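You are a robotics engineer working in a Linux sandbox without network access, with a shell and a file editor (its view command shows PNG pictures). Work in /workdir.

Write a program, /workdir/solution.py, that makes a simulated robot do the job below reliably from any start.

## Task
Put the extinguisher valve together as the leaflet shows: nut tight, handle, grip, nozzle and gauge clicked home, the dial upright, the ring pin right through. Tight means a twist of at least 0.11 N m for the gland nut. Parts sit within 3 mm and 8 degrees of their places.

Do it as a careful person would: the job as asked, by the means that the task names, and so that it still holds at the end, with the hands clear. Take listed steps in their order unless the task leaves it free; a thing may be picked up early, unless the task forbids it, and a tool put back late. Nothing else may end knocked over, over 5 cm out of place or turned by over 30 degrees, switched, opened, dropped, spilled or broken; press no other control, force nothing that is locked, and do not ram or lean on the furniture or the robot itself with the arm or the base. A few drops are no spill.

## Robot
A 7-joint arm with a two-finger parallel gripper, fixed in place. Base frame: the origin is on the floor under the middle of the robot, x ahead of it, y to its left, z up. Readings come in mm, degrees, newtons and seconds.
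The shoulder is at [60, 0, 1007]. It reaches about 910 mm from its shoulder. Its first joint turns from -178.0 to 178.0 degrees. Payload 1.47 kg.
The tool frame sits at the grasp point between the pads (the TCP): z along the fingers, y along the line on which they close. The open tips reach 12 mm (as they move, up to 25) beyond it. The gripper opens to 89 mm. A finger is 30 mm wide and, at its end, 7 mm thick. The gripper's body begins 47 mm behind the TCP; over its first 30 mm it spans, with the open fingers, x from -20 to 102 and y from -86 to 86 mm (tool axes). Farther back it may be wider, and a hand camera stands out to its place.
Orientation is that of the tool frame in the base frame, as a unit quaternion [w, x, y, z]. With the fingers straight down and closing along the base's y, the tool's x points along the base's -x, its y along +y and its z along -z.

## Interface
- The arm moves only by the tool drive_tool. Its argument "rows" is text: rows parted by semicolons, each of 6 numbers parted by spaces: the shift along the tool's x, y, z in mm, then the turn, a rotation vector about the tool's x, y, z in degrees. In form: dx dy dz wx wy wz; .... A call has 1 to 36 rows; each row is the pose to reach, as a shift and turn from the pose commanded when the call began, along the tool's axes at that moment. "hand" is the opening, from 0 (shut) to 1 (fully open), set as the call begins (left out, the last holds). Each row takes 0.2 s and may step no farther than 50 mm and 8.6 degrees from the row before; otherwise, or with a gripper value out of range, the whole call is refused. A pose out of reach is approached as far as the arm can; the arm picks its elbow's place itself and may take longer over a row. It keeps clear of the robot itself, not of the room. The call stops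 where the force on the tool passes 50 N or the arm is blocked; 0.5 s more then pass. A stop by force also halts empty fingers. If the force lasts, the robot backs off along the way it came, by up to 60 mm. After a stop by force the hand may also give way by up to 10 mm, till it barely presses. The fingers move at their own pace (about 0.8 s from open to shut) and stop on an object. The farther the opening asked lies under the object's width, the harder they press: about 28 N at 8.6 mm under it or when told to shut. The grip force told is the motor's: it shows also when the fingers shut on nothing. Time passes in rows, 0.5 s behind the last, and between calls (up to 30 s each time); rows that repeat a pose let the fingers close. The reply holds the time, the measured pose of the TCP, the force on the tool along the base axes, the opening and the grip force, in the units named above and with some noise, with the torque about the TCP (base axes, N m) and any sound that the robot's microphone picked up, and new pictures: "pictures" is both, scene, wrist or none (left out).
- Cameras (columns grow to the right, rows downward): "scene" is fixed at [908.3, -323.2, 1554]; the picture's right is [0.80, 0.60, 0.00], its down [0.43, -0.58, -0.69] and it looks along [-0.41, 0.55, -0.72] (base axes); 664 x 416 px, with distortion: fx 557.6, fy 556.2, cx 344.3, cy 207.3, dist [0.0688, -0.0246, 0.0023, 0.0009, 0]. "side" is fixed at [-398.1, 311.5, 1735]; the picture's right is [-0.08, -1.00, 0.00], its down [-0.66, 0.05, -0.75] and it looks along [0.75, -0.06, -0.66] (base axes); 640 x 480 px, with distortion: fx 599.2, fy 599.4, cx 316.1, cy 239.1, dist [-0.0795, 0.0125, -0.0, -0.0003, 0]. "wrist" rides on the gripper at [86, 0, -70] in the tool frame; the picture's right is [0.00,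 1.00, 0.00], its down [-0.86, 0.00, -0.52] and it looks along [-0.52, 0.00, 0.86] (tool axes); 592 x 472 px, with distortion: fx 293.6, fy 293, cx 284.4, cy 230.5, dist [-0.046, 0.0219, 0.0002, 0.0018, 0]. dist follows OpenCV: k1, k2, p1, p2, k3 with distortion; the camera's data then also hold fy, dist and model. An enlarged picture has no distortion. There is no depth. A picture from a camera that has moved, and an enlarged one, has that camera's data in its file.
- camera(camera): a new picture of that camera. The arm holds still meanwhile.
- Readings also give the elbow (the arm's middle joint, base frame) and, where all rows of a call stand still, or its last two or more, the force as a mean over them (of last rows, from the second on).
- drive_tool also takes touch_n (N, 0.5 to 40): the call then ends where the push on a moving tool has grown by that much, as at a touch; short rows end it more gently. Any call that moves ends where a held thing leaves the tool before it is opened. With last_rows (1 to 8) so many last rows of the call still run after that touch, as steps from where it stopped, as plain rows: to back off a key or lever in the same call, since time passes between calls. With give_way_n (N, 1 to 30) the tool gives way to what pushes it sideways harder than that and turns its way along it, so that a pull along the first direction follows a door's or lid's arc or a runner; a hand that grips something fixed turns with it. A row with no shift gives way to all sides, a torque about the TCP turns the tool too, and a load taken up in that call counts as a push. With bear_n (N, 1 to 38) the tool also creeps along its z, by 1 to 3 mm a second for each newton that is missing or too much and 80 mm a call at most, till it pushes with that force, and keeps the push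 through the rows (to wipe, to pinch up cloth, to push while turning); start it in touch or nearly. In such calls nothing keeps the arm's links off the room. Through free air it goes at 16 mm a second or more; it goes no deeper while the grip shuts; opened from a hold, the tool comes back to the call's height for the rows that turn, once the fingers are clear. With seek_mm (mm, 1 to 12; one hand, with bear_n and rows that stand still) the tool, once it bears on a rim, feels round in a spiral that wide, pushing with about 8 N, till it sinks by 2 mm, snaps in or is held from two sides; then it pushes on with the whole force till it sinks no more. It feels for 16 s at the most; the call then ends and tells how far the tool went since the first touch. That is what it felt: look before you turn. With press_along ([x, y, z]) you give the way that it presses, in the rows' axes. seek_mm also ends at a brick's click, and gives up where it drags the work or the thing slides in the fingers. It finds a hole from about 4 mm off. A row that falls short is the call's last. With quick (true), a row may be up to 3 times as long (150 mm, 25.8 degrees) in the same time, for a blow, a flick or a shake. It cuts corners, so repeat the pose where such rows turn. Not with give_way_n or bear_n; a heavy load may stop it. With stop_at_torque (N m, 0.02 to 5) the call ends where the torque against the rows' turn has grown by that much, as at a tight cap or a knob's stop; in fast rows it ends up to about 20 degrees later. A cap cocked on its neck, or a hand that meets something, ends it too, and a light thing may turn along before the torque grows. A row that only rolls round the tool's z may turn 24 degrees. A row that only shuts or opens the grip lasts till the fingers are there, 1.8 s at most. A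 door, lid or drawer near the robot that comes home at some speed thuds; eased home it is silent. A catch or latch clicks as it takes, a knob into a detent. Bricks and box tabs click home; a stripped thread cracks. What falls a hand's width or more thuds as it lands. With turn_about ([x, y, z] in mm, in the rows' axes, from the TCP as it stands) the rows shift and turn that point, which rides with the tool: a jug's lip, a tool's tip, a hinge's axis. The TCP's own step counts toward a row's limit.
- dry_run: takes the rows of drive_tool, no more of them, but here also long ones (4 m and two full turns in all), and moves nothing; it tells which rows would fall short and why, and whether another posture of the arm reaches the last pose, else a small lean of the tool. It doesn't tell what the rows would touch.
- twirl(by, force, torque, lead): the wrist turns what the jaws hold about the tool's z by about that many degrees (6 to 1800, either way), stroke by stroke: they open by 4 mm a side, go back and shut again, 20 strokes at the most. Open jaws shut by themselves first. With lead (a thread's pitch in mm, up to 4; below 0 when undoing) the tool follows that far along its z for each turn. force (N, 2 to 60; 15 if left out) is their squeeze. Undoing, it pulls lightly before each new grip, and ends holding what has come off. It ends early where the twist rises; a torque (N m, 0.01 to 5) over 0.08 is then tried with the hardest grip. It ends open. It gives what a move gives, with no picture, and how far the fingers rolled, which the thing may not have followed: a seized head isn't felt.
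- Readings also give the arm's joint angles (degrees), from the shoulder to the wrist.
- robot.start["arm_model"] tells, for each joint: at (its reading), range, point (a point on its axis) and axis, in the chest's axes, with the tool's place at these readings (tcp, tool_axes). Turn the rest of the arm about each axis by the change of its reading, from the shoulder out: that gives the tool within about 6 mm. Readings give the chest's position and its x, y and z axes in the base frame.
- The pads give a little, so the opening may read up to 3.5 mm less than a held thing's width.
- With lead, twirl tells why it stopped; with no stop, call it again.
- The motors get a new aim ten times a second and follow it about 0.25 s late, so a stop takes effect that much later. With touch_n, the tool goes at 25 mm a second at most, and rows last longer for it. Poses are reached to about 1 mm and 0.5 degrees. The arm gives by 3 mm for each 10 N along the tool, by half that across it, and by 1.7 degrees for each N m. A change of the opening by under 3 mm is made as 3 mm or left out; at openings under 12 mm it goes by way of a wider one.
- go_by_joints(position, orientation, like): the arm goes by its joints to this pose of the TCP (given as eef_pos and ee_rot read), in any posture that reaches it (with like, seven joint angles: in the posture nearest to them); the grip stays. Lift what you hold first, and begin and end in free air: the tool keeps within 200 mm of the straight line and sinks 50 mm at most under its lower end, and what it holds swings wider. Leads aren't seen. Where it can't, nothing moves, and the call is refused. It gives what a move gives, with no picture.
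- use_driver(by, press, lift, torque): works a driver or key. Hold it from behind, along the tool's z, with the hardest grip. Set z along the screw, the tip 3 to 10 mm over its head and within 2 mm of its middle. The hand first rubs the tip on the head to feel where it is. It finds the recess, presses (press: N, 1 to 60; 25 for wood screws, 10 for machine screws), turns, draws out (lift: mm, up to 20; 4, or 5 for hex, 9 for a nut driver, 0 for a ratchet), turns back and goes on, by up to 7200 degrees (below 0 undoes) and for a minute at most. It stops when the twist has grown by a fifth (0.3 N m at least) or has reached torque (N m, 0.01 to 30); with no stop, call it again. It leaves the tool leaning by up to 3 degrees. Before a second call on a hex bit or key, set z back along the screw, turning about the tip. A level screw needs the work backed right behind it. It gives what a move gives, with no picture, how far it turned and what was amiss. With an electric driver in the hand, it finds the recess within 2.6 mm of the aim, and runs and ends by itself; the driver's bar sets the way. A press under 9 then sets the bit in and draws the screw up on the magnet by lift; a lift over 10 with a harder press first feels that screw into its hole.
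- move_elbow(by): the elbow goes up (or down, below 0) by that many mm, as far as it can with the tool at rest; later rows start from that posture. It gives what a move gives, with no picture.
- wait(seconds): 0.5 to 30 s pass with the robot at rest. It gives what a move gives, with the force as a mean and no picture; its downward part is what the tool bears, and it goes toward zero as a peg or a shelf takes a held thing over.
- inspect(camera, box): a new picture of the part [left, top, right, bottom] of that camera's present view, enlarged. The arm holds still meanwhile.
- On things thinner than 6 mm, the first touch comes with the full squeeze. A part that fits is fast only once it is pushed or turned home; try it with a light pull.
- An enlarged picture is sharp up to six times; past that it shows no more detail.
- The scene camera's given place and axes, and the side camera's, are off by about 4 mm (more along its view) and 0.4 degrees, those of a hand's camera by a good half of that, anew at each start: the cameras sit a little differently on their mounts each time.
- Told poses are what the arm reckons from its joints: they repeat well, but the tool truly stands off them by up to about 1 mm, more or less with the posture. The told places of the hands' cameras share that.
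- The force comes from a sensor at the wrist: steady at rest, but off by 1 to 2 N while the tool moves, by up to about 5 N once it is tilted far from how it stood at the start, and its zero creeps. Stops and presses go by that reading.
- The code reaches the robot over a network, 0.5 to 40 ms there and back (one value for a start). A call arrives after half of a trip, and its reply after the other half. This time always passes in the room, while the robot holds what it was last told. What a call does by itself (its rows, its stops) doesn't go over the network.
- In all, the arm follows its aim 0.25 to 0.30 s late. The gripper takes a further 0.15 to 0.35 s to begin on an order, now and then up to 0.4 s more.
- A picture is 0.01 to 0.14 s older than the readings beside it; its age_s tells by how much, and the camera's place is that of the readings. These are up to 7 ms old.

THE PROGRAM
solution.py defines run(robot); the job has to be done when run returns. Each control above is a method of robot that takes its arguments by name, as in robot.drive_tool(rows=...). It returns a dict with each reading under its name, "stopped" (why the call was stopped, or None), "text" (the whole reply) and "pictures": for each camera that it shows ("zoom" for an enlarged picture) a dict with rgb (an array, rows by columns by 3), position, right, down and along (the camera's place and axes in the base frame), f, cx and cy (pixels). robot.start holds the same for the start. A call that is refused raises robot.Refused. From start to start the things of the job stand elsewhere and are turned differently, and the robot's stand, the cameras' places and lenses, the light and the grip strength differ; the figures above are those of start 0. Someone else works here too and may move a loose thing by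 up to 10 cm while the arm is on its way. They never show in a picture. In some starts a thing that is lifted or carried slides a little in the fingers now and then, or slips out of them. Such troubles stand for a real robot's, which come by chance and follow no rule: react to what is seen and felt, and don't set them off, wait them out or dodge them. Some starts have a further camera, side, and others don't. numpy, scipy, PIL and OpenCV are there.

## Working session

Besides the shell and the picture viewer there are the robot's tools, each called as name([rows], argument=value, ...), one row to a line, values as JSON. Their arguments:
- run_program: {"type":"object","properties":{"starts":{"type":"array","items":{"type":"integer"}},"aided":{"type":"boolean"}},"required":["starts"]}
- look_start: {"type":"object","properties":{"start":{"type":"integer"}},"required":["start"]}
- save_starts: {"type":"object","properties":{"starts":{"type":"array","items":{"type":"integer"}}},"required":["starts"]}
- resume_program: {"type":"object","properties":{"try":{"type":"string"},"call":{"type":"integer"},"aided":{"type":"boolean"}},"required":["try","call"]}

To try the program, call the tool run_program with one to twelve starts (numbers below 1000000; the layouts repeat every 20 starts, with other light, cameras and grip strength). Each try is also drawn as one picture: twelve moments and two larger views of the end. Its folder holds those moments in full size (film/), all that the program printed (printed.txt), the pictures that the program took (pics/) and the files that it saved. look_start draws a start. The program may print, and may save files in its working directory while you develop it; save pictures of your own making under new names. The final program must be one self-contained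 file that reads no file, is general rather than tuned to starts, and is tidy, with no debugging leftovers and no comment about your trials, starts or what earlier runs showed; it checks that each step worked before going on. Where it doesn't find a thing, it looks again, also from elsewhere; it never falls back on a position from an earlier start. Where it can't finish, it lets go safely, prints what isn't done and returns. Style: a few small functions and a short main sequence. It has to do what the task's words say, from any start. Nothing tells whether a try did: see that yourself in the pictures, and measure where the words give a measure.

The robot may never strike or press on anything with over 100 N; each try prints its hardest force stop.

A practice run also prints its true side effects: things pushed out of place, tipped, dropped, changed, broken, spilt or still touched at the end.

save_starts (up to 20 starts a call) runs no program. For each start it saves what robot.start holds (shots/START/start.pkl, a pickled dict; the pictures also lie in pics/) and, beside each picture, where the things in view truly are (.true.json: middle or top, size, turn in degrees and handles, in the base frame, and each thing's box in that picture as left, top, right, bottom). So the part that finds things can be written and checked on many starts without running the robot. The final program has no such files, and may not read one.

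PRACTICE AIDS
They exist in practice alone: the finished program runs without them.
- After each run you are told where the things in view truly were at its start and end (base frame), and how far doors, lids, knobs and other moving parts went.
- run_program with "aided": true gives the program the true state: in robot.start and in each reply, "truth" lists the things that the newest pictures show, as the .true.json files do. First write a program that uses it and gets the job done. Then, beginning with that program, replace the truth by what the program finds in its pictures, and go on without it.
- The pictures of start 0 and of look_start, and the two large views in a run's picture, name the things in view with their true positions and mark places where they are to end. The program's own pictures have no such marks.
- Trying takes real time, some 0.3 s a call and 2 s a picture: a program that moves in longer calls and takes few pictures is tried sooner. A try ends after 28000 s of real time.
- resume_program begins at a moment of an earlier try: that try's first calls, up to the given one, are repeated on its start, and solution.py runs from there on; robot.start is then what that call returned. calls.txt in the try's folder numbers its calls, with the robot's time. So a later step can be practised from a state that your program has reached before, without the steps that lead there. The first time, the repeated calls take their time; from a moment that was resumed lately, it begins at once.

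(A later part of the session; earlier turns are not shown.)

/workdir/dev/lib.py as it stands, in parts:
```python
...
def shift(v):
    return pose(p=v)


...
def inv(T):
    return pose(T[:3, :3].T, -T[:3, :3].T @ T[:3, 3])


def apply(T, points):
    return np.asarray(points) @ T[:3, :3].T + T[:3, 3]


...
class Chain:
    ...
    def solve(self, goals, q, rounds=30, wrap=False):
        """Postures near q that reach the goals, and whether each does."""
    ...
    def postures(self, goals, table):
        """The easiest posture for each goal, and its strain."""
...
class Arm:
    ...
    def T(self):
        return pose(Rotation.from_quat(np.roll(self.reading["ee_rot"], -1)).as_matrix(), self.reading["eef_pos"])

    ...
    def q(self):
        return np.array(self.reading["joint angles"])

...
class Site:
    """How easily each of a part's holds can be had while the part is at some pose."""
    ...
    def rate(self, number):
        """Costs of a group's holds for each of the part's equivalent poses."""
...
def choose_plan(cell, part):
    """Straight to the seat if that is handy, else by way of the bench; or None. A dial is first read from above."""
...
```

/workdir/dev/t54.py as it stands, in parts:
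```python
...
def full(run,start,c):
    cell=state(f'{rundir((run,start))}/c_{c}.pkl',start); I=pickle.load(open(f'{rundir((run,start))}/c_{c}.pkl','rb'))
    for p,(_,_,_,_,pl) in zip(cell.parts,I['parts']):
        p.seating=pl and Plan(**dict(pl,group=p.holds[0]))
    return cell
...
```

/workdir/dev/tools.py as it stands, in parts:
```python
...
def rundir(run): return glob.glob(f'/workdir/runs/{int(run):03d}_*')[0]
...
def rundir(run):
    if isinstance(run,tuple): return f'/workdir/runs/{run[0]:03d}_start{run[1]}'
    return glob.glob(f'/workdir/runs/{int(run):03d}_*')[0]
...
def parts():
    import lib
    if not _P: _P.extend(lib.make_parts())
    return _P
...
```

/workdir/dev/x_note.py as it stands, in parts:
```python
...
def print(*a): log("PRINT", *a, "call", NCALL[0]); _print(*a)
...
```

```bash
cd /workdir; sed -n '/^    458 /,/^    467 /p' runs/058_start123/log.txt | cut -c1-130; echo; grep -n "50 N\|passed" runs/058_start16/log.txt | cut -c1-200; awk '{ if (match($0,/F \[[^]]*\]/)) { s=substr($0,RSTART+3,RLENGTH-4); split(s,a," "); if (a[1]^2+a[2]^2+a[3]^2>400 && NR>380) print } }' runs/058_start16/log.txt | cut -c1-170 | head; sed -n '/^    416 /,/^    426 /p' runs/058_start16/log.txt | cut -c1-170; grep -n "force\|stop" runs/058_start16/calls.txt | head -3
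```

```text
    458 [picture 91]
  DRAG clicked call 458
    459 [drive] t=885.3 r=662 [223.2 -42.6 140.1] w 0.0 F [ 0.1 -0.6 -0.4] | [216.   7.  20.] 90/68.0   
    460 [go_by] t=891.0 r=665 [214.4   5.7 129.7] w 0.0 F [ 0.1 -0.2 -0.1] | [216.   7.  20.] 90/68.0   
    461 [drive] t=894.2 r=666 [212.7   5.7  65.5] w 0.0 F [ 0.  -0.3 -0. ] | [216.   7.  20.] 90/68.0   
    462 [drive] t=896.5 r=667 [213.2   5.8  46.4] w 0.0 F [ 0.1 -0.4 -0. ] | [216.   7.  20.] 90/68.0  stopped in row 9: the force
    463 [drive] t=897.5 r=668 [213.2   5.8  46.4] w 0.0 F [ 0.2 -0.3 -0.2] | [216.   6.  20.] 90/69.0  stopped in row 2: the force
    464 [drive] t=898.4 r=669 [213.3   5.9  46.3] w 0.0 F [-0.9 -1.8  3.7] | [217.   6.  20.] 90/69.0   
    465 [drive] t=900.8 r=671 [199.8 -13.6  46.2] w 0.0 F [0.7 2.1 3.6] | [217.   6.  20.] 90/69.0   
    466 [drive] t=902.2 r=672 [198.9 -15.6  73.9] w 0.0 F [ 0.  -0.2 -0.5] | [217.   6.  20.] 90/69.0   
CHECKPOINT ring pin 466
    467 [drive] t=903.3 r=673 [198.9 -15.5 130. ] w 0.0 F [ 0.1 -0.1 -0.2] | [217.   6.  20.] 90/69.0   

605:    529 [drive] t=1025.2 r=762 [-65.7 -60.8  33.4] w 0.4 F [-1.  -0.8  2.7] | [-64. -50.   3.] 90/168.0  stopped in row 9: the force on the tool passed its limit at  [('stops so far', '1, the hard
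606:    530 [drive] t=1026.4 r=763 [-65.7 -60.3  62.9] w 0.0 F [-0.3 -0.1 -0.8] | [-63. -51.   3.] 90/168.0   [('stops so far', '1, the hardest at 50 N')]
608:    531 [drive] t=1027.7 r=764 [-65.5 -60.6 134.5] w 0.0 F [-0.6  0.1 -0.8] | [-63. -51.   3.] 90/168.0   [('stops so far', '1, the hardest at 50 N')]
609:    532 [go_by] t=1030.6 r=765 [-133.1  -62.4  140. ] w 0.0 F [-0.2  0.4 -0.1] | [-63. -51.   3.] 90/168.0   [('stops so far', '1, the hardest at 50 N')]
610:    533 [go_by] t=1033.5 r=767 [-103.4  -89.4  132. ] w 0.0 F [-0.2  0.8  0.3] | [-63. -51.   3.] 90/168.0   [('stops so far', '1, the hardest at 50 N')]
611:    534 [drive] t=1034.2 r=767 [-104.1  -89.4  121. ] w 0.0 F [0.  0.5 0.2] | [-63. -51.   3.] 90/168.0   [('stops so far', '1, the hardest at 50 N')]
612:    535 [drive] t=1036.0 r=768 [-104.1  -89.5  120.9] w 88.3 F [0.1 0.6 0.3] | [-63. -51.   3.] 90/168.0   [('stops so far', '1, the hardest at 50 N')]
614:    537 [drive] t=1037.8 r=769 [-104.1  -89.4  215.2] w 88.3 F [-0.2  0.8  0.3] | [-63. -51.   3.] 90/168.0   [('stops so far', '1, the hardest at 50 N')]
615:    538 [go_by] t=1043.7 r=771 [ -8.9 -77.1 234.6] w 88.3 F [-0.1  0.6  0. ] | [-63. -51.   3.] 90/168.0   [('stops so far', '1, the hardest at 50 N')]
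616:    539 [drive] t=1045.1 r=772 [ -9.6 -76.9 114.8] w 88.3 F [0.1 0.8 0.2] | [-63. -51.   3.] 90/168.0   [('stops so far', '1, the hardest at 50 N')]
619:    541 [drive] t=1050.4 r=778 [ -9.6 -77.2 114.9] w 0.0 F [0.1 0.7 0.1] | [-63. -51.   3.] 90/168.0   [('stops so far', '1, the hardest at 50 N')]
620:    542 [drive] t=1051.7 r=779 [ -9.7 -77.  176.1] w 0.0 F [-0.2  0.7  0.1] | [-63. -51.   3.] 90/168.0   [('stops so far', '1, the hardest at 50 N')]
621:    543 [go_by] t=1053.8 r=780 [  67.3 -125.8  147.6] w 0.0 F [0.  0.4 0.7] | [-63. -51.   3.] 90/168.0   [('stops so far', '1, the hardest at 50 N')]
622:    544 [go_by] t=1056.2 r=782 [ 50.2 -79.5 177.7] w 0.0 F [ 0.1 -0.3 -0. ] | [-63. -51.   3.] 90/168.0   [('stops so far', '1, the hardest at 50 N')]
623:    545 [drive] t=1061.8 r=785 [ 50.2 -77.9  52.5] w 0.0 F [-0.2 -0.5  0.1] | [-63. -51.   3.] 90/168.0   [('stops so far', '1, the hardest at 50 N')]
624:    546 [drive] t=1064.4 r=786 [ 49.8 -78.2  28.4] w 0.0 F [-0.2 -0.3  0.3] | [-63. -51.   3.] 90/168.0   [('stops so far', '1, the hardest at 50 N')]
625:    547 [drive] t=1065.3 r=787 [ 49.7 -78.5  26. ] w 0.0 F [ 0.2 -0.3  0.1] | [-63. -51.   3.] 90/168.0   [('stops so far', '1, the hardest at 50 N')]
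626:    548 [drive] t=1067.7 r=788 [ 36.1 -99.5  25.7] w 0.0 F [ 0.1 -0.4  0.1] | [-63. -51.   3.] 90/168.0   [('stops so far', '1, the hardest at 50 N')]
627:    549 [drive] t=1068.9 r=789 [  36.  -100.    56.1] w 0.0 F [ 0.2 -0.4 -0. ] | [-63. -51.   3.] 90/168.0   [('stops so far', '1, the hardest at 50 N')]
629:    550 [drive] t=1070.4 r=790 [ 36.  -99.2 133.5] w 0.0 F [-0.  -0.4 -0. ] | [-63. -51.   3.] 90/168.0   [('stops so far', '1, the hardest at 50 N')]
630:    551 [go_by] t=1072.4 r=791 [ -26.  -117.8  115.9] w 0.0 F [0.2 0.1 0.5] | [-63. -51.   3.] 90/168.0   [('stops so far', '1, the hardest at 50 N')]
631:    552 [go_by] t=1074.3 r=792 [-112.5  -99.4  131.4] w 0.0 F [-0.1  0.4  0.1] | [-63. -51.   3.] 90/168.0   [('stops so far', '1, the hardest at 50 N')]
632:    553 [drive] t=1075.1 r=792 [-112.1  -99.3  121.7] w 0.0 F [-0.1  0.5  0.1] | [-63. -51.   3.] 90/168.0   [('stops so far', '1, the hardest at 50 N')]
633:    554 [drive] t=1077.1 r=793 [-111.9  -99.4  121.7] w 88.8 F [-0.   0.5  0.3] | [-63. -51.   3.] 90/168.0   [('stops so far', '1, the hardest at 50 N')]
635:    556 [drive] t=1078.9 r=794 [-112.1  -99.5  214.1] w 88.8 F [-0.1  0.4  0.4] | [-63. -51.   3.] 90/168.0   [('stops so far', '1, the hardest at 50 N')]
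636:    557 [go_by] t=1084.8 r=796 [-18.  -85.4 234.2] w 88.8 F [-0.2  0.4  0.2] | [-63. -51.   3.] 90/168.0   [('stops so far', '1, the hardest at 50 N')]
637:    558 [drive] t=1086.2 r=797 [-18.6 -85.8 115.3] w 88.8 F [-0.3  0.8  0.5] | [-63. -51.   3.] 90/168.0   [('stops so far', '1, the hardest at 50 N')]
640:    560 [drive] t=1092.1 r=803 [-18.2 -86.  115.4] w 0.0 F [-0.1  0.8  0.2] | [-63. -51.   3.] 90/168.0   [('stops so far', '1, the hardest at 50 N')]
641:    561 [drive] t=1093.4 r=804 [-18.1 -86.  176. ] w 0.0 F [-0.4  0.5  0.2] | [-63. -51.   3.] 90/168.0   [('stops so far', '1, the hardest at 50 N')]
642:    562 [go_by] t=1095.6 r=805 [  63.6 -130.9  147.4] w 0.0 F [0.3 0.5 0.5] | [-63. -51.   3.] 90/168.0   [('stops so far', '1, the hardest at 50 N')]
643:    563 [go_by] t=1097.8 r=806 [ 50.2 -79.4 178.1] w 0.0 F [-0.3 -0.6  0.1] | [-63. -51.   3.] 90/168.0   [('stops so far', '1, the hardest at 50 N')]
644:    564 [drive] t=1103.4 r=809 [ 49.8 -78.9  52.7] w 0.0 F [-0.2 -0.5 -0.2] | [-63. -51.   3.] 90/168.0   [('stops so far', '1, the hardest at 50 N')]
645:    565 [drive] t=1105.8 r=810 [ 49.3 -79.4  27.8] w 0.0 F [-0.3 -0.3 -0.3] | [-63. -51.   3.] 90/168.0   [('stops so far', '1, the hardest at 50 N')]
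646:    566 [drive] t=1106.7 r=811 [ 49.3 -78.8  26. ] w 0.0 F [-0.2 -0.6 -0. ] | [-63. -51.   3.] 90/168.0   [('stops so far', '1, the hardest at 50 N')]
647:    567 [drive] t=1109.1 r=812 [  35.4 -100.1   26.2] w 0.0 F [-0.1 -0.4 -0.2] | [-63. -51.   3.] 90/168.0   [('stops so far', '1, the hardest at 50 N')]
648:    568 [drive] t=1110.5 r=813 [  35.6 -100.2   55.8] w 0.0 F [-0.3 -0.7 -0.3] | [-63. -51.   3.] 90/168.0   [('stops so far', '1, the hardest at 50 N')]
650:    569 [drive] t=1111.8 r=813 [  35.7 -100.6  133.1] w 0.0 F [ 0.1 -0.3 -0.1] | [-63. -51.   3.] 90/168.0   [('stops so far', '1, the hardest at 50 N')]
651:    570 [go_by] t=1113.8 r=814 [ -26.  -118.4  115.7] w 0.0 F [0.1 0.4 0.2] | [-63. -51.   3.] 90/168.0   [('stops so far', '1, the hardest at 50 N')]
652:    571 [go_by] t=1115.8 r=815 [-112.4  -99.6  132. ] w 0.0 F [-0.1  0.3  0.2] | [-63. -51.   3.] 90/168.0   [('stops so far', '1, the hardest at 50 N')]
653:    572 [drive] t=1116.6 r=816 [-112.8  -99.7  121.1] w 0.0 F [0.1 0.4 0.3] | [-63. -51.   3.] 90/168.0   [('stops so far', '1, the hardest at 50 N')]
654:    573 [drive] t=1118.3 r=817 [-112.5  -99.7  121.2] w 88.8 F [0.1 0.3 0.3] | [-63. -51.   3.] 90/168.0   [('stops so far', '1, the hardest at 50 N')]
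656:    575 [drive] t=1120.0 r=818 [-112.4  -99.9  214. ] w 88.8 F [ 0.3  0.1 -0.1] | [-63. -51.   3.] 90/168.0   [('stops so far', '1, the hardest at 50 N')]
657:    576 [go_by] t=1125.9 r=820 [-17.4 -85.8 234.4] w 88.8 F [-0.1  0.5 -0.1] | [-63. -51.   3.] 90/168.0   [('stops so far', '1, the hardest at 50 N')]
658:    577 [drive] t=1127.3 r=821 [-18.7 -85.7 115.6] w 88.8 F [ 0.   0.4 -0.1] | [-63. -51.   3.] 90/168.0   [('stops so far', '1, the hardest at 50 N')]
661:    579 [drive] t=1132.6 r=827 [-18.6 -85.5 114.7] w 0.0 F [0.1 0.4 0.2] | [-63. -51.   3.] 90/168.0   [('stops so far', '1, the hardest at 50 N')]
662:    580 [drive] t=1133.9 r=828 [-18.8 -85.6 176. ] w 0.0 F [ 0.   0.5 -0.1] | [-63. -51.   3.] 90/168.0   [('stops so far', '1, the hardest at 50 N')]
663:    581 [go_by] t=1136.0 r=829 [  63.6 -129.9  147.6] w 0.0 F [0.1 0.4 0.6] | [-63. -51.   3.] 90/168.0   [('stops so far', '1, the hardest at 50 N')]
664:    582 [go_by] t=1138.2 r=830 [ 49.9 -79.  178.8] w 0.0 F [ 0.1 -1.  -0.3] | [-63. -51.   3.] 90/168.0   [('stops so far', '1, the hardest at 50 N')]
665:    583 [drive] t=1143.9 r=832 [ 50.2 -79.1  51.6] w 0.0 F [ 0.4 -0.9  0.1] | [-63. -51.   3.] 90/168.0   [('stops so far', '1, the hardest at 50 N')]
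666:    584 [drive] t=1146.5 r=833 [ 50.4 -79.3  27.7] w 0.0 F [-0.  -0.8 -0. ] | [-63. -51.   3.] 90/168.0   [('stops so far', '1, the hardest at 50 N')]
667:    585 [drive] t=1147.4 r=834 [ 50.3 -79.4  25.5] w 0.0 F [ 0.3 -0.9  1.7] | [-63. -51.   3.] 90/168.0   [('stops so far', '1, the hardest at 50 N')]
668:    586 [drive] t=1149.8 r=835 [  35.8 -100.1   25.5] w 0.0 F [-0.  -0.8  0.5] | [-63. -51.   3.] 90/168.0   [('stops so far', '1, the hardest at 50 N')]
669:    587 [drive] t=1151.0 r=836 [  36.4 -100.8   54.6] w 0.0 F [ 0.2 -0.7 -0.2] | [-63. -51.   3.] 90/168.0   [('stops so far', '1, the hardest at 50 N')]
671:    588 [drive] t=1152.3 r=836 [  36.5 -101.5  132.7] w 0.0 F [ 0.4 -0.8  0.2] | [-63. -51.   3.] 90/168.0   [('stops so far', '1, the hardest at 50 N')]
672:    589 [go_by] t=1154.3 r=837 [ -26.3 -118.5  115.5] w 0.0 F [ 0.1 -0.2  0.5] | [-63. -51.   3.] 90/168.0   [('stops so far', '1, the hardest at 50 N')]
673:    590 [go_by] t=1156.3 r=838 [-112.4  -99.4  131.8] w 0.0 F [0.2 0.2 0.3] | [-63. -51.   3.] 90/168.0   [('stops so far', '1, the hardest at 50 N')]
674:    591 [drive] t=1157.1 r=839 [-112.2 -100.1  121.6] w 0.0 F [0.1 0.4 0.2] | [-63. -51.   3.] 90/168.0   [('stops so far', '1, the hardest at 50 N')]
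675:    592 [drive] t=1158.9 r=840 [-112.3  -99.8  121.9] w 88.3 F [0.  0.2 0.1] | [-63. -51.   3.] 90/168.0   [('stops so far', '1, the hardest at 50 N')]
677:    594 [drive] t=1160.7 r=841 [-112.7 -100.1  214.3] w 88.3 F [0.1 0.5 0.2] | [-63. -51.   3.] 90/168.0   [('stops so far', '1, the hardest at 50 N')]
678:    595 [go_by] t=1166.6 r=843 [-17.2 -85.6 234.2] w 88.3 F [-0.2  0.5  0.1] | [-63. -51.   3.] 90/168.0   [('stops so far', '1, the hardest at 50 N')]
679:    596 [drive] t=1168.0 r=844 [-18.3 -85.  115.3] w 88.3 F [-0.2  0.4  0.2] | [-63. -51.   3.] 90/168.0   [('stops so far', '1, the hardest at 50 N')]
682:    598 [drive] t=1173.7 r=850 [-18.3 -85.1 115.5] w 0.0 F [-0.2  0.5  0.5] | [-63. -51.   3.] 90/168.0   [('stops so far', '1, the hardest at 50 N')]
683:    599 [drive] t=1175.1 r=851 [-18.4 -85.3 176. ] w 0.0 F [-0.3  0.2  0.2] | [-63. -51.   3.] 90/168.0   [('stops so far', '1, the hardest at 50 N')]
684:    600 [go_by] t=1177.0 r=852 [-61.6 -54.2 180.2] w 0.0 F [-0.4 -0.7 -0.7] | [-63. -51.   3.] 90/168.0   [('stops so far', '1, the hardest at 50 N')]
685:    601 [drive] t=1182.7 r=855 [-62.7 -53.8  52.7] w 0.0 F [-0.5 -0.3 -0.5] | [-63. -51.   3.] 90/168.0   [('stops so far', '1, the hardest at 50 N')]
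686:    602 [drive] t=1184.9 r=856 [-62.1 -53.4  32.9] w 0.0 F [-0.1 -0.3 -0. ] | [-63. -51.   3.] 90/168.0  stopped in row 9: the force on the tool changed by as much a [('stops so far', '1, the hard
687:    603 [drive] t=1185.9 r=857 [-62.1 -53.5  32.9] w 0.0 F [-0.4 -0.4  0.1] | [-63. -51.   3.] 90/168.0  stopped in row 3: the force on the tool changed by as much a [('stops so far', '1, the hard
688:    604 [drive] t=1186.9 r=858 [-62.  -53.3  32.7] w 0.0 F [-0.3 -1.5  3.6] | [-63. -50.   3.] 90/168.0   [('stops so far', '1, the hardest at 50 N')]
689:    605 [drive] t=1189.3 r=859 [-76.3 -74.   31.3] w 0.0 F [-0.4  0.1 -0.5] | [-62. -61.   3.] 90/170.0   [('stops so far', '1, the hardest at 50 N')]
690:    606 [drive] t=1190.7 r=860 [-75.7 -74.   60.3] w 0.0 F [-0.3 -0.3 -0.8] | [-62. -61.   3.] 90/170.0   [('stops so far', '1, the hardest at 50 N')]
692:    607 [drive] t=1192.4 r=861 [-75.2 -74.6 179.5] w 0.0 F [-0.4 -0.2 -0.5] | [-62. -61.   3.] 90/170.0   [('stops so far', '1, the hardest at 50 N')]
693:    608 [go_by] t=1195.4 r=862 [-143.   -79.1  181. ] w 0.0 F [-0.3  0.2 -0.3] | [-62. -61.   3.] 90/170.0   [('stops so far', '1, the hardest at 50 N')]
694:    609 [go_by] t=1198.5 r=864 [-111.9  -99.9  176.4] w 0.0 F [0.3 0.5 0.2] | [-62. -61.   3.] 90/170.0   [('stops so far', '1, the hardest at 50 N')]
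695:    610 [drive] t=1199.5 r=865 [-112.7 -100.   121.2] w 0.0 F [0.  0.2 0.4] | [-62. -61.   3.] 90/170.0   [('stops so far', '1, the hardest at 50 N')]
696:    611 [drive] t=1201.3 r=865 [-112.3 -100.1  121.5] w 88.8 F [-0.1  0.3  0.4] | [-62. -61.   3.] 90/170.0   [('stops so far', '1, the hardest at 50 N')]
698:    613 [drive] t=1203.1 r=867 [-112.1 -100.   214.5] w 88.8 F [-0.1  0.3  0.2] | [-62. -61.   3.] 90/170.0   [('stops so far', '1, the hardest at 50 N')]
699:    614 [go_by] t=1209.0 r=869 [-17.8 -86.  234.3] w 88.8 F [0.  0.4 0.1] | [-62. -61.   3.] 90/170.0   [('stops so far', '1, the hardest at 50 N')]
700:    615 [drive] t=1210.3 r=870 [-18.3 -87.1 114.3] w 88.8 F [ 0.   0.3 -0.1] | [-62. -61.   3.] 90/170.0   [('stops so far', '1, the hardest at 50 N')]
703:    617 [drive] t=1215.7 r=876 [-18.  -87.1 115. ] w 0.0 F [-0.2  0.3  0.1] | [-62. -61.   3.] 90/170.0   [('stops so far', '1, the hardest at 50 N')]
704:    618 [drive] t=1216.5 r=877 [-17.6 -86.7 131.1] w 0.0 F [0.  0.7 0. ] | [-62. -61.   3.] 90/170.0   [('stops so far', '1, the hardest at 50 N')]
705:    619 [go_by] t=1217.9 r=878 [-58.1 -74.9 130.1] w 0.0 F [-0.5  0.5 -0.5] | [-62. -61.   3.] 90/170.0   [('stops so far', '1, the hardest at 50 N')]
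706:    620 [drive] t=1221.8 r=879 [-56.6 -74.4  48.3] w 0.0 F [-0.3  0.3 -0.2] | [-62. -61.   3.] 90/170.0   [('stops so far', '1, the hardest at 50 N')]
707:    621 [drive] t=1224.3 r=881 [-56.5 -74.4  27.1] w 0.0 F [-0.4  0.1  0.3] | [-62. -60.   3.] 90/170.0  stopped in row 10: the force on the tool changed by as much  [('stops so far', '1, the hard
708:    622 [drive] t=1225.2 r=881 [-56.4 -74.4  27.1] w 0.0 F [-0.1  0.2  0.5] | [-62. -60.   3.] 90/170.0  stopped in row 2: the force on the tool changed by as much a [('stops so far', '1, the hard
709:    623 [drive] t=1226.2 r=882 [-56.4 -74.2  27. ] w 0.0 F [-0.7 -1.2  4.5] | [-62. -60.   3.] 90/170.0   [('stops so far', '1, the hardest at 50 N')]
710:    624 [drive] t=1228.6 r=884 [-75.6 -86.7  27.3] w 0.0 F [1.2 1.3 3.1] | [-81. -72.   3.] 90/170.0   [('stops so far', '1, the hardest at 50 N')]
711:    625 [drive] t=1229.8 r=885 [-77.5 -88.   54.7] w 0.0 F [-0.5  0.6 -0.2] | [-82. -74.   3.] 90/170.0   [('stops so far', '1, the hardest at 50 N')]
713:    626 [drive] t=1231.5 r=886 [-77.  -88.4 174.9] w 0.0 F [-0.4  0.4 -0.7] | [-82. -74.   3.] 90/170.0   [('stops so far', '1, the hardest at 50 N')]
714:    627 [go_by] t=1237.8 r=889 [-117.7 -104.1  176.6] w 0.0 F [-0.1  0.5  0.4] | [-82. -74.   3.] 90/170.0   [('stops so far', '1, the hardest at 50 N')]
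< truncated lines 103-176 >
... 29.3 F [0.3 0.7 0.2] | [167. -36. 112.] 90/172.0 tool [34.3  0.6 18.2]   [('stops so far', '1, the hardest at 50 N')]
814:    715 [drive] t=1402.1 r=1000 [162.8 -70.4  60.9] w 29.3 F [0.1 0.5 0. ] | [168. -36.  43.] 90/172.0 tool [34.4  0.6 18.3]   [('stops so far', '1, the hardest at 50 N')]
817:    717 [drive] t=1403.2 r=1002 [162.8 -70.2  58.8] w 29.3 F [0.  0.6 0.4] | [168. -36.  41.] 90/172.0 tool [34.2  0.7 18.2]   [('stops so far', '1, the hardest at 50 N')]
818:    718 [drive] t=1404.2 r=1003 [162.8 -70.1  59. ] w 29.3 F [0.  0.6 0.4] | [168. -36.  41.] 90/172.0 tool [34.1  0.6 18.4]   [('stops so far', '1, the hardest at 50 N')]
819:    719 [drive] t=1406.5 r=1005 [162.5 -70.   38.9] w 29.3 F [ 0.1 -0.   1.2] | [167. -36.  21.] 90/172.0 tool [33.9 -0.  18.3]  stopped in row 9: the force on the tool changed by as much a [('sto
820:    720 [drive] t=1407.6 r=1006 [162.5 -69.9  38.9] w 29.3 F [0.2 0.2 0.7] | [168. -36.  21.] 90/172.0 tool [34.   1.  18.3]  stopped in row 2: the force on the tool changed by as much a [('stops 
821:    721 [drive] t=1408.8 r=1007 [162.5 -69.9  38.9] w 38.4 F [0.3 0.3 0.5] | [168. -36.  21.] 90/172.0   [('stops so far', '1, the hardest at 50 N')]
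822:    722 [drive] t=1410.1 r=1008 [162.9 -70.   78.8] w 38.8 F [-0.1  0.3  0.5] | [168. -36.  21.] 90/172.0   [('stops so far', '1, the hardest at 50 N')]
824:    723 [drive] t=1411.3 r=1008 [162.6 -69.7 128.6] w 38.4 F [0.2 0.5 0.1] | [168. -36.  21.] 90/172.0   [('stops so far', '1, the hardest at 50 N')]
825:    724 [go_by] t=1414.0 r=1010 [122.  -46.8 139.8] w 38.8 F [0.1 0.4 0.3] | [168. -36.  21.] 90/172.0   [('stops so far', '1, the hardest at 50 N')]
826:    725 [drive] t=1415.8 r=1011 [121.8 -46.6 139.1] w 88.8 F [0.  0.4 0.2] | [168. -36.  21.] 90/172.0   [('stops so far', '1, the hardest at 50 N')]
828:    727 [go_by] t=1421.4 r=1014 [185.1 -78.5 139.6] w 88.8 F [0.2 0.6 0.3] | [168. -36.  21.] 90/172.0   [('stops so far', '1, the hardest at 50 N')]
831:    729 [drive] t=1426.1 r=1019 [185.  -78.5 139.6] w 37.2 F [0.1 0.5 0.3] | [168. -36.  21.] 90/172.0   [('stops so far', '1, the hardest at 50 N')]
832:    730 [go_by] t=1429.7 r=1020 [163.5 -68.5 129.6] w 37.2 F [0.2 0.5 0.6] | [168. -36.  21.] 90/172.0   [('stops so far', '1, the hardest at 50 N')]
833:    731 [drive] t=1432.0 r=1021 [163.  -69.3  85.7] w 37.2 F [0.  0.8 0.3] | [168. -36.  21.] 90/172.0   [('stops so far', '1, the hardest at 50 N')]
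836:    733 [drive] t=1433.2 r=1022 [162.5 -69.3  71.5] w 37.2 F [0.2 0.6 0.4] | [168. -36.  21.] 90/172.0   [('stops so far', '1, the hardest at 50 N')]
837:    734 [drive] t=1434.2 r=1023 [162.9 -69.6  71.5] w 37.2 F [0.  0.7 0.5] | [168. -36.  21.] 90/172.0   [('stops so far', '1, the hardest at 50 N')]
838:    735 [drive] t=1437.0 r=1024 [163.1 -69.5  41. ] w 37.2 F [0.2 0.7 0.7] | [168. -36.  21.] 90/172.0   [('stops so far', '1, the hardest at 50 N')]
839:    736 [drive] t=1437.9 r=1024 [163.2 -69.2  38.6] w 37.2 F [0.3 0.9 0.6] | [168. -36.  21.] 90/172.0   [('stops so far', '1, the hardest at 50 N')]
840:    737 [drive] t=1439.3 r=1025 [163.2 -69.2  38.8] w 29.3 F [0.3 0.8 0.8] | [168. -35.  21.] 90/173.0   [('stops so far', '1, the hardest at 50 N')]
841:    738 [drive] t=1440.5 r=1026 [162.8 -69.3  64.4] w 29.3 F [ 0.1  0.6 -0.1] | [168. -36.  47.] 90/173.0 tool [33.4  0.3 17.7]   [('stops so far', '1, the hardest at 50 N')]
842:    739 [drive] t=1441.7 r=1027 [163.4 -69.7 129.7] w 29.3 F [ 0.2  0.4 -0.1] | [168. -36. 112.] 90/172.0 tool [33.7 -0.3 18. ]   [('stops so far', '1, the hardest at 50 N')]
843:    740 [go_by] t=1442.5 r=1028 [162.4 -69.6 130.7] w 29.3 F [-0.1  0.4  0.1] | [167. -36. 113.] 90/173.0 tool [33.5  0.3 18.1]   [('stops so far', '1, the hardest at 50 N')]
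844:    741 [drive] t=1445.9 r=1031 [162.9 -70.4  60.4] w 29.3 F [0.1 0.5 0.3] | [167. -37.  42.] 90/173.0 tool [33.5 -0.4 18.5]   [('stops so far', '1, the hardest at 50 N')]
847:    743 [drive] t=1447.0 r=1033 [162.7 -70.6  57.8] w 29.3 F [0.2 0.7 0. ] | [167. -37.  40.] 90/173.0 tool [33.7 -0.2 17.8]   [('stops so far', '1, the hardest at 50 N')]
848:    744 [drive] t=1448.0 r=1033 [161.8 -69.9  57.7] w 29.3 F [0.2 0.5 0.2] | [166. -36.  40.] 90/173.0 tool [33.9 -0.1 17.9]   [('stops so far', '1, the hardest at 50 N')]
849:    745 [drive] t=1450.3 r=1036 [162.3 -69.4  38.8] w 29.3 F [0.3 0.3 0.7] | [166. -36.  21.] 90/173.0 tool [33.3 -0.6 18. ]  stopped in row 9: the force on the tool changed by as much a [('stops 
850:    746 [drive] t=1451.3 r=1037 [162.3 -69.3  38.8] w 29.3 F [0.3 0.3 0.9] | [166. -36.  21.] 90/173.0 tool [33.2 -0.6 18. ]  stopped in row 2: the force on the tool changed by as much a [('stops 
851:    747 [drive] t=1452.5 r=1037 [162.3 -69.3  38.8] w 37.7 F [0.4 0.6 0.4] | [166. -36.  21.] 90/173.0   [('stops so far', '1, the hardest at 50 N')]
852:    748 [drive] t=1453.9 r=1038 [162.7 -69.3  78.6] w 37.7 F [0.1 0.4 0.2] | [166. -36.  21.] 90/173.0   [('stops so far', '1, the hardest at 50 N')]
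854:    749 [drive] t=1455.0 r=1038 [162.2 -69.3 129.2] w 37.7 F [-0.2  1.1 -0.1] | [166. -36.  21.] 90/173.0   [('stops so far', '1, the hardest at 50 N')]
855:    750 [go_by] t=1457.8 r=1040 [121.4 -46.1 139.2] w 37.7 F [0.2 0.3 0.2] | [166. -36.  21.] 90/173.0   [('stops so far', '1, the hardest at 50 N')]
856:    751 [drive] t=1459.4 r=1040 [121.4 -46.1 139.1] w 88.8 F [0.1 0.3 0.3] | [166. -36.  21.] 90/173.0   [('stops so far', '1, the hardest at 50 N')]
858:    753 [go_by] t=1465.0 r=1043 [185.4 -78.2 138.9] w 88.8 F [ 0.   0.7 -0.1] | [166. -36.  21.] 90/173.0   [('stops so far', '1, the hardest at 50 N')]
861:    755 [drive] t=1469.4 r=1048 [185.3 -78.1 138.9] w 37.2 F [-0.   0.5 -0.1] | [166. -36.  21.] 90/173.0   [('stops so far', '1, the hardest at 50 N')]
862:    756 [go_by] t=1473.0 r=1049 [163.3 -69.2 129.9] w 37.2 F [-0.2  0.4  0. ] | [166. -36.  21.] 90/173.0   [('stops so far', '1, the hardest at 50 N')]
863:    757 [drive] t=1475.3 r=1050 [163.3 -69.   85.3] w 37.2 F [0.  0.6 0.4] | [166. -36.  21.] 90/173.0   [('stops so far', '1, the hardest at 50 N')]
866:    759 [drive] t=1476.5 r=1051 [162.9 -69.2  70.9] w 37.2 F [-0.1  0.6  0.6] | [166. -36.  21.] 90/173.0   [('stops so far', '1, the hardest at 50 N')]
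867:    760 [drive] t=1479.3 r=1052 [162.8 -69.   41.1] w 37.2 F [0.1 0.1 0.3] | [166. -36.  21.] 90/173.0   [('stops so far', '1, the hardest at 50 N')]
868:    761 [drive] t=1480.3 r=1053 [162.9 -68.9  39.3] w 37.2 F [0.1 0.7 0.3] | [166. -36.  21.] 90/173.0   [('stops so far', '1, the hardest at 50 N')]
869:    762 [drive] t=1481.6 r=1054 [163.  -68.9  39.4] w 29.3 F [0.1 0.7 0.3] | [167. -35.  21.] 90/174.0   [('stops so far', '1, the hardest at 50 N')]
870:    763 [drive] t=1482.8 r=1055 [162.9 -68.8  63.7] w 29.3 F [-0.2  0.6  0.3] | [167. -36.  46.] 90/174.0 tool [32.8  0.3 17.8]   [('stops so far', '1, the hardest at 50 N')]
871:    764 [drive] t=1484.1 r=1056 [163.  -69.2 130.7] w 29.3 F [0.1 0.6 0.2] | [167. -36. 113.] 90/174.0 tool [33.2  0.2 17.8]   [('stops so far', '1, the hardest at 50 N')]
872:    765 [go_by] t=1484.9 r=1057 [162.9 -69.  130.6] w 29.3 F [-0.2  0.6  0.1] | [167. -36. 112.] 90/173.0 tool [33.  -0.3 18.7]   [('stops so far', '1, the hardest at 50 N')]
873:    766 [drive] t=1488.2 r=1060 [162.1 -69.6  60.3] w 29.3 F [0.  0.8 0.3] | [166. -36.  42.] 90/173.0 tool [33.6 -0.4 18.5]   [('stops so far', '1, the hardest at 50 N')]
876:    768 [drive] t=1489.3 r=1062 [161.3 -69.   59.1] w 29.3 F [-0.1  0.3  0.2] | [166. -36.  41.] 90/173.0 tool [33.1  0.5 18.3]   [('stops so far', '1, the hardest at 50 N')]
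877:    769 [drive] t=1490.3 r=1062 [162.2 -69.8  58.1] w 29.3 F [0.  0.4 0.3] | [166. -36.  40.] 90/173.0 tool [33.8 -0.4 18.2]   [('stops so far', '1, the hardest at 50 N')]
878:    770 [drive] t=1492.7 r=1065 [162.5 -69.8  39.2] w 29.3 F [ 0.1 -0.   1. ] | [167. -36.  21.] 90/173.0 tool [33.9  0.4 18.3]  stopped in row 9: the force on the tool changed by as much a [('sto
879:    771 [drive] t=1493.7 r=1066 [162.6 -69.7  39.2] w 29.3 F [0.1 0.4 0.5] | [167. -36.  21.] 90/173.0 tool [33.8  0.3 18.3]  stopped in row 3: the force on the tool changed by as much a [('stops 
880:    772 [drive] t=1494.9 r=1066 [162.6 -69.7  39.1] w 37.7 F [0.1 0.5 0.6] | [167. -36.  21.] 90/173.0   [('stops so far', '1, the hardest at 50 N')]
881:    773 [drive] t=1496.3 r=1067 [162.3 -69.3  79.5] w 37.7 F [ 0.   0.3 -0.2] | [167. -36.  21.] 90/173.0   [('stops so far', '1, the hardest at 50 N')]
883:    774 [drive] t=1497.4 r=1067 [162.1 -69.8 128.5] w 37.7 F [ 0.4  0.2 -0.1] | [167. -36.  21.] 90/173.0   [('stops so far', '1, the hardest at 50 N')]
884:    775 [go_by] t=1500.2 r=1069 [121.8 -46.6 138.8] w 37.7 F [-0.1  0.2  0.4] | [167. -36.  21.] 90/173.0   [('stops so far', '1, the hardest at 50 N')]
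885:    776 [drive] t=1501.5 r=1069 [121.7 -46.4 139.1] w 88.8 F [-0.2  0.2  0.5] | [167. -36.  21.] 90/173.0   [('stops so far', '1, the hardest at 50 N')]
887:    778 [go_by] t=1507.2 r=1072 [185.3 -78.5 139.1] w 88.8 F [-0.1  0.7 -0.1] | [167. -36.  21.] 90/173.0   [('stops so far', '1, the hardest at 50 N')]
890:    780 [drive] t=1511.2 r=1076 [185.4 -78.3 139.2] w 37.7 F [-0.3  0.6 -0.2] | [167. -36.  21.] 90/173.0   [('stops so far', '1, the hardest at 50 N')]
891:    781 [go_by] t=1514.8 r=1077 [163.5 -67.1 129.4] w 37.7 F [0.  0.4 0.3] | [167. -36.  21.] 90/173.0   [('stops so far', '1, the hardest at 50 N')]
892:    782 [drive] t=1517.2 r=1078 [163.8 -67.9  83.9] w 37.7 F [0.4 0.5 0.2] | [167. -36.  21.] 90/173.0   [('stops so far', '1, the hardest at 50 N')]
895:    784 [drive] t=1518.4 r=1079 [162.7 -68.3  68.8] w 37.7 F [0.1 0.5 0.2] | [167. -36.  21.] 90/173.0   [('stops so far', '1, the hardest at 50 N')]
896:    785 [drive] t=1519.3 r=1080 [162.7 -68.2  69.1] w 37.7 F [0.1 0.5 0.2] | [167. -36.  21.] 90/173.0   [('stops so far', '1, the hardest at 50 N')]
897:    786 [drive] t=1522.1 r=1081 [163.1 -68.4  39. ] w 37.7 F [0.1 0.7 0.4] | [167. -36.  21.] 90/173.0   [('stops so far', '1, the hardest at 50 N')]
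898:    787 [drive] t=1523.3 r=1082 [163.3 -68.3  39.2] w 29.3 F [0.2 0.8 0.7] | [167. -36.  21.] 91/174.0   [('stops so far', '1, the hardest at 50 N')]
899:    788 [drive] t=1524.5 r=1083 [163.4 -68.4  64.7] w 29.3 F [0.3 0.7 0.2] | [167. -36.  46.] 91/174.0 tool [32.3 -0.  19. ]   [('stops so far', '1, the hardest at 50 N')]
900:    789 [drive] t=1526.0 r=1085 [163.2 -68.7 174.3] w 29.3 F [ 0.5  0.5 -0.3] | [167. -37. 156.] 90/174.0 tool [31.6  0.2 18.6]   [('stops so far', '1, the hardest at 50 N')]
901:    790 [go_by] t=1528.0 r=1087 [-11.5 -94.3 175.4] w 29.3 F [ 0.1  0.8 -0.1] | [-11. -62. 157.] 90/180.0 tool [32.4  0.3 18.5]   [('stops so far', '1, the hardest at 50 N')]
902:    791 [drive] t=1530.8 r=1090 [-11.8 -94.2 138.1] w 29.3 F [-0.1  0.7  0.3] | [-12. -62. 120.] 91/180.0 tool [32.1 -0.4 18.6]   [('stops so far', '1, the hardest at 50 N')]
903:    792 [drive] t=1531.8 r=1091 [-11.6 -94.2 138.1] w 29.3 F [-0.2  0.7  0.3] | [-12. -62. 120.] 91/180.0 tool [32.1 -0.6 18.6]   [('stops so far', '1, the hardest at 50 N')]
907:    794 [drive] t=1532.9 r=1092 [-13.2 -94.4 139.1] w 29.3 F [0.1 0.7 0.1] | [-13. -62. 121.] 91/180.0 tool [32.3  0.  18.6]   [('stops so far', '1, the hardest at 50 N')]
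908:    795 [drive] t=1533.9 r=1093 [-12.1 -94.9 137.7] w 29.3 F [0.3 0.9 0.1] | [-12. -63. 119.] 90/180.0 tool [32.  -0.1 18.8]   [('stops so far', '1, the hardest at 50 N')]
909:    796 [drive] t=1535.5 r=1095 [-12.7 -87.2 137.9] w 29.3 F [0.2 0.7 0. ] | [-12. -55. 120.] 92/-180.0 tool [32.3  0.5 18. ]  stopped in row 5: the force on the tool changed by as much a [('stops
911:    797 [drive] t=1555.5 r=1120 [-12.2 -42.3 138.9] w 29.3 F [-0.  -6.3  1.2] | [-13. -11. 121.] 90/180.0 tool [31.3 -0.1 18.2]   [('the tool went since the first touch', [0.6, 0.4, 0.1]), ('stops
912:    798 [drive] t=1556.4 r=1121 [-12.5 -42.1 138.5] w 29.3 F [ 0.7 -3.1  1.9] | [-13. -11. 121.] 92/180.0 tool [31.2  0.1 17.7]  stopped in row 2: the force on the tool changed by as much a [('sto
913:    799 [drive] t=1557.6 r=1123 [-12.6 -41.9 138.5] w 29.3 F [ 0.4 -0.  -0.4] | [-13. -11. 121.] 92/180.0 tool [31.1  0.2 17.5]  stopped in row 3: the force on the tool changed by as much a [('sto
915:    800 [drive] t=1558.7 r=1124 [-12.6 -41.9 138.6] w 37.7 F [0.3 0.4 0.1] | [-13. -11. 121.] 93/-180.0   [('stops so far', '1, the hardest at 50 N')]
916:    801 [drive] t=1560.1 r=1124 [-11.6 -41.7 178.5] w 37.7 F [ 0.   0.9 -0.1] | [-13. -11. 121.] 93/-180.0   [('stops so far', '1, the hardest at 50 N')]
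917:    802 [go_by] t=1562.8 r=1126 [-74.1 -50.5 216. ] w 37.7 F [-0.3  0.3  0. ] | [-13. -11. 121.] 93/-180.0   [('stops so far', '1, the hardest at 50 N')]
918:    803 [drive] t=1564.4 r=1126 [-73.7 -50.  215.9] w 88.8 F [-0.   0.2 -0.2] | [-13. -11. 121.] 93/-180.0   [('stops so far', '1, the hardest at 50 N')]
920:    805 [go_by] t=1569.2 r=1129 [ 37.9 -65.1 215.5] w 88.8 F [-0.2  0.5 -0.6] | [-13. -11. 121.] 93/-180.0   [('stops so far', '1, the hardest at 50 N')]
924:    807 [drive] t=1571.0 r=1130 [ 37.7 -65.1 215.5] w 88.8 F [-0.2  0.4 -0.4] | [290. 131.  13.] 0/-132.0   [('stops so far', '1, the hardest at 50 N')]
925:    808 [go_by] t=1575.3 r=1132 [-107.7 -173.1  377. ] w 88.8 F [0.  0.8 0.1] | [290. 131.  13.] 0/-132.0   [('stops so far', '1, the hardest at 50 N')]
    340 [drive] t=679.7 r=518 [ -1.5   0.4 162.3] w 28.0 F [-1.1 -3.2 20.7] | [-31.   0. 134.] 1/0.0 tool [29.7 -0.7 28.5]   
    341 [drive] t=680.9 r=519 [ -1.5   0.2 162.1] w 28.0 F [-1.2 -2.1 22.8] | [-31.   0. 134.] 1/0.0 tool [29.8 -0.7 28.2]   
    342 [drive] t=682.1 r=521 [ -1.7  -0.3 161. ] w 28.0 F [-0.6 -1.8 24.3] | [-31.   0. 133.] 0/0.0 tool [29.4 -0.2 28.3] snap  
    416 [picture 100]
  DRAG clicked call 416
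    417 [drive] t=809.4 r=618 [ 23.3 -94.9 100. ] w 0.0 F [ 0.  -0.2 -1.4] | [-61. -18.  10.] 93/179.0   
    418 [drive] t=811.1 r=619 [ 23.1 -94.7 226.2] w 0.0 F [-0.2 -0.1 -1.7] | [-61. -18.  10.] 93/179.0   
    419 [go_by] t=813.2 r=620 [  14.8 -196.   144.1] w 0.0 F [-0.2  0.5 -0.1] | [-61. -18.  10.] 93/179.0   
    420 [go_by] t=815.3 r=621 [  38.1 -105.6  228.3] w 0.0 F [ 0.1 -0.5 -0.7] | [-61. -18.  10.] 93/179.0   
    421 [drive] t=823.1 r=624 [ 46.6 -76.6  51.9] w 0.0 F [ 0.4 -0.4 -0.6] | [-61. -18.  10.] 93/179.0   
    422 [drive] t=825.4 r=626 [ 46.5 -75.8  27.6] w 0.0 F [ 0.2 -0.7 -0.3] | [-61. -18.  10.] 93/179.0   
    423 [drive] t=826.4 r=626 [ 46.4 -75.9  25.3] w 0.0 F [ 0.1 -0.7 -0.4] | [-61. -18.  10.] 93/179.0   
    424 [drive] t=828.8 r=627 [ 33.  -96.9  25.4] w 0.0 F [ 0.5 -0.5 -0.5] | [-61. -20.  10.] 93/175.0   
    425 [drive] t=830.0 r=628 [ 32.9 -96.9  55.1] w 0.0 F [ 0.1 -0.6 -0.6] | [-61. -20.  10.] 93/175.0   
CHECKPOINT ring pin 425
    426 [drive] t=831.3 r=629 [ 32.5 -97.3 133. ] w 0.0 F [ 0.2 -0.4 -0.2] | [-61. -20.  10.] 93/175.0   
```

```bash
cd /workdir; cat > dev/t59.py <<'EOF'
from t54 import *
cs=lambda r,s:sorted(int(f.split('_')[-1][:-4]) for f in glob.glob(rundir((r,s))+'/c_*'))
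cell=full(58,123,min(x for x in cs(58,123) if x>470)); p=cell.parts[5]; H=cell.fixtures[2][1]
print('pin in holder',apply(inv(H),apply(p.pose,[0*Z,59.5*Z])).round(1),'holder z',H[2,3]-cell.table)
for dz in (0,.3,.6,1):
    s=Site(cell,p,shift(dz*Z)@p.pose); print(dz,[round(float(s.rate(n).min()),1) for n,g in enumerate(p.holds) if g.width>20])
cell=full(58,9,min(x for x in cs(58,9) if x>270)); p=cell.parts[4]; pl=choose_plan(cell,p); T=pl.poses[0]@pl.grasp
print(pl.postures[0].round(),cell.chain.low,cell.chain.high)
for d in (15,30,45): q,ok=cell.chain.solve([T@shift(-d*Z)],pl.postures[0]); print(d,q.round(),ok)
EOF
dev/py dev/t59.py
```

```text
pin in holder [[-21.3  19.7  19.8]
 [-41.7 -36.2  19.8]] holder z -0.23346906676351864
0 [inf, inf, inf, inf, inf, inf, inf, inf, inf, inf, inf, inf, 4.7, 5.8, 5.8, 4.7]
0.3 [inf, inf, inf, inf, inf, inf, inf, inf, inf, inf, inf, inf, 4.2, 5.2, 5.2, 4.2]
0.6 [inf, inf, inf, inf, inf, inf, inf, inf, inf, inf, inf, inf, 3.6, 4.7, 4.7, 3.6]
1 [inf, inf, inf, inf, inf, inf, inf, inf, inf, inf, inf, inf, 2.9, 3.9, 3.9, 2.9]
[ 46.  57. -11.  47. -13. 107. -96.] [-175. -116. -175.   -3. -175.  -95. -175.] [175. 118. 175. 181. 175. 178. 175.]
15 [[ 46.  60. -12.  41. -13. 111. -97.]] [ True]
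30 [[  46.   69.  -19.   23.   -7.  120. -100.]] [False]
45 [[  44.   78.  -24.    4.   -1.  129. -102.]] [False]
```

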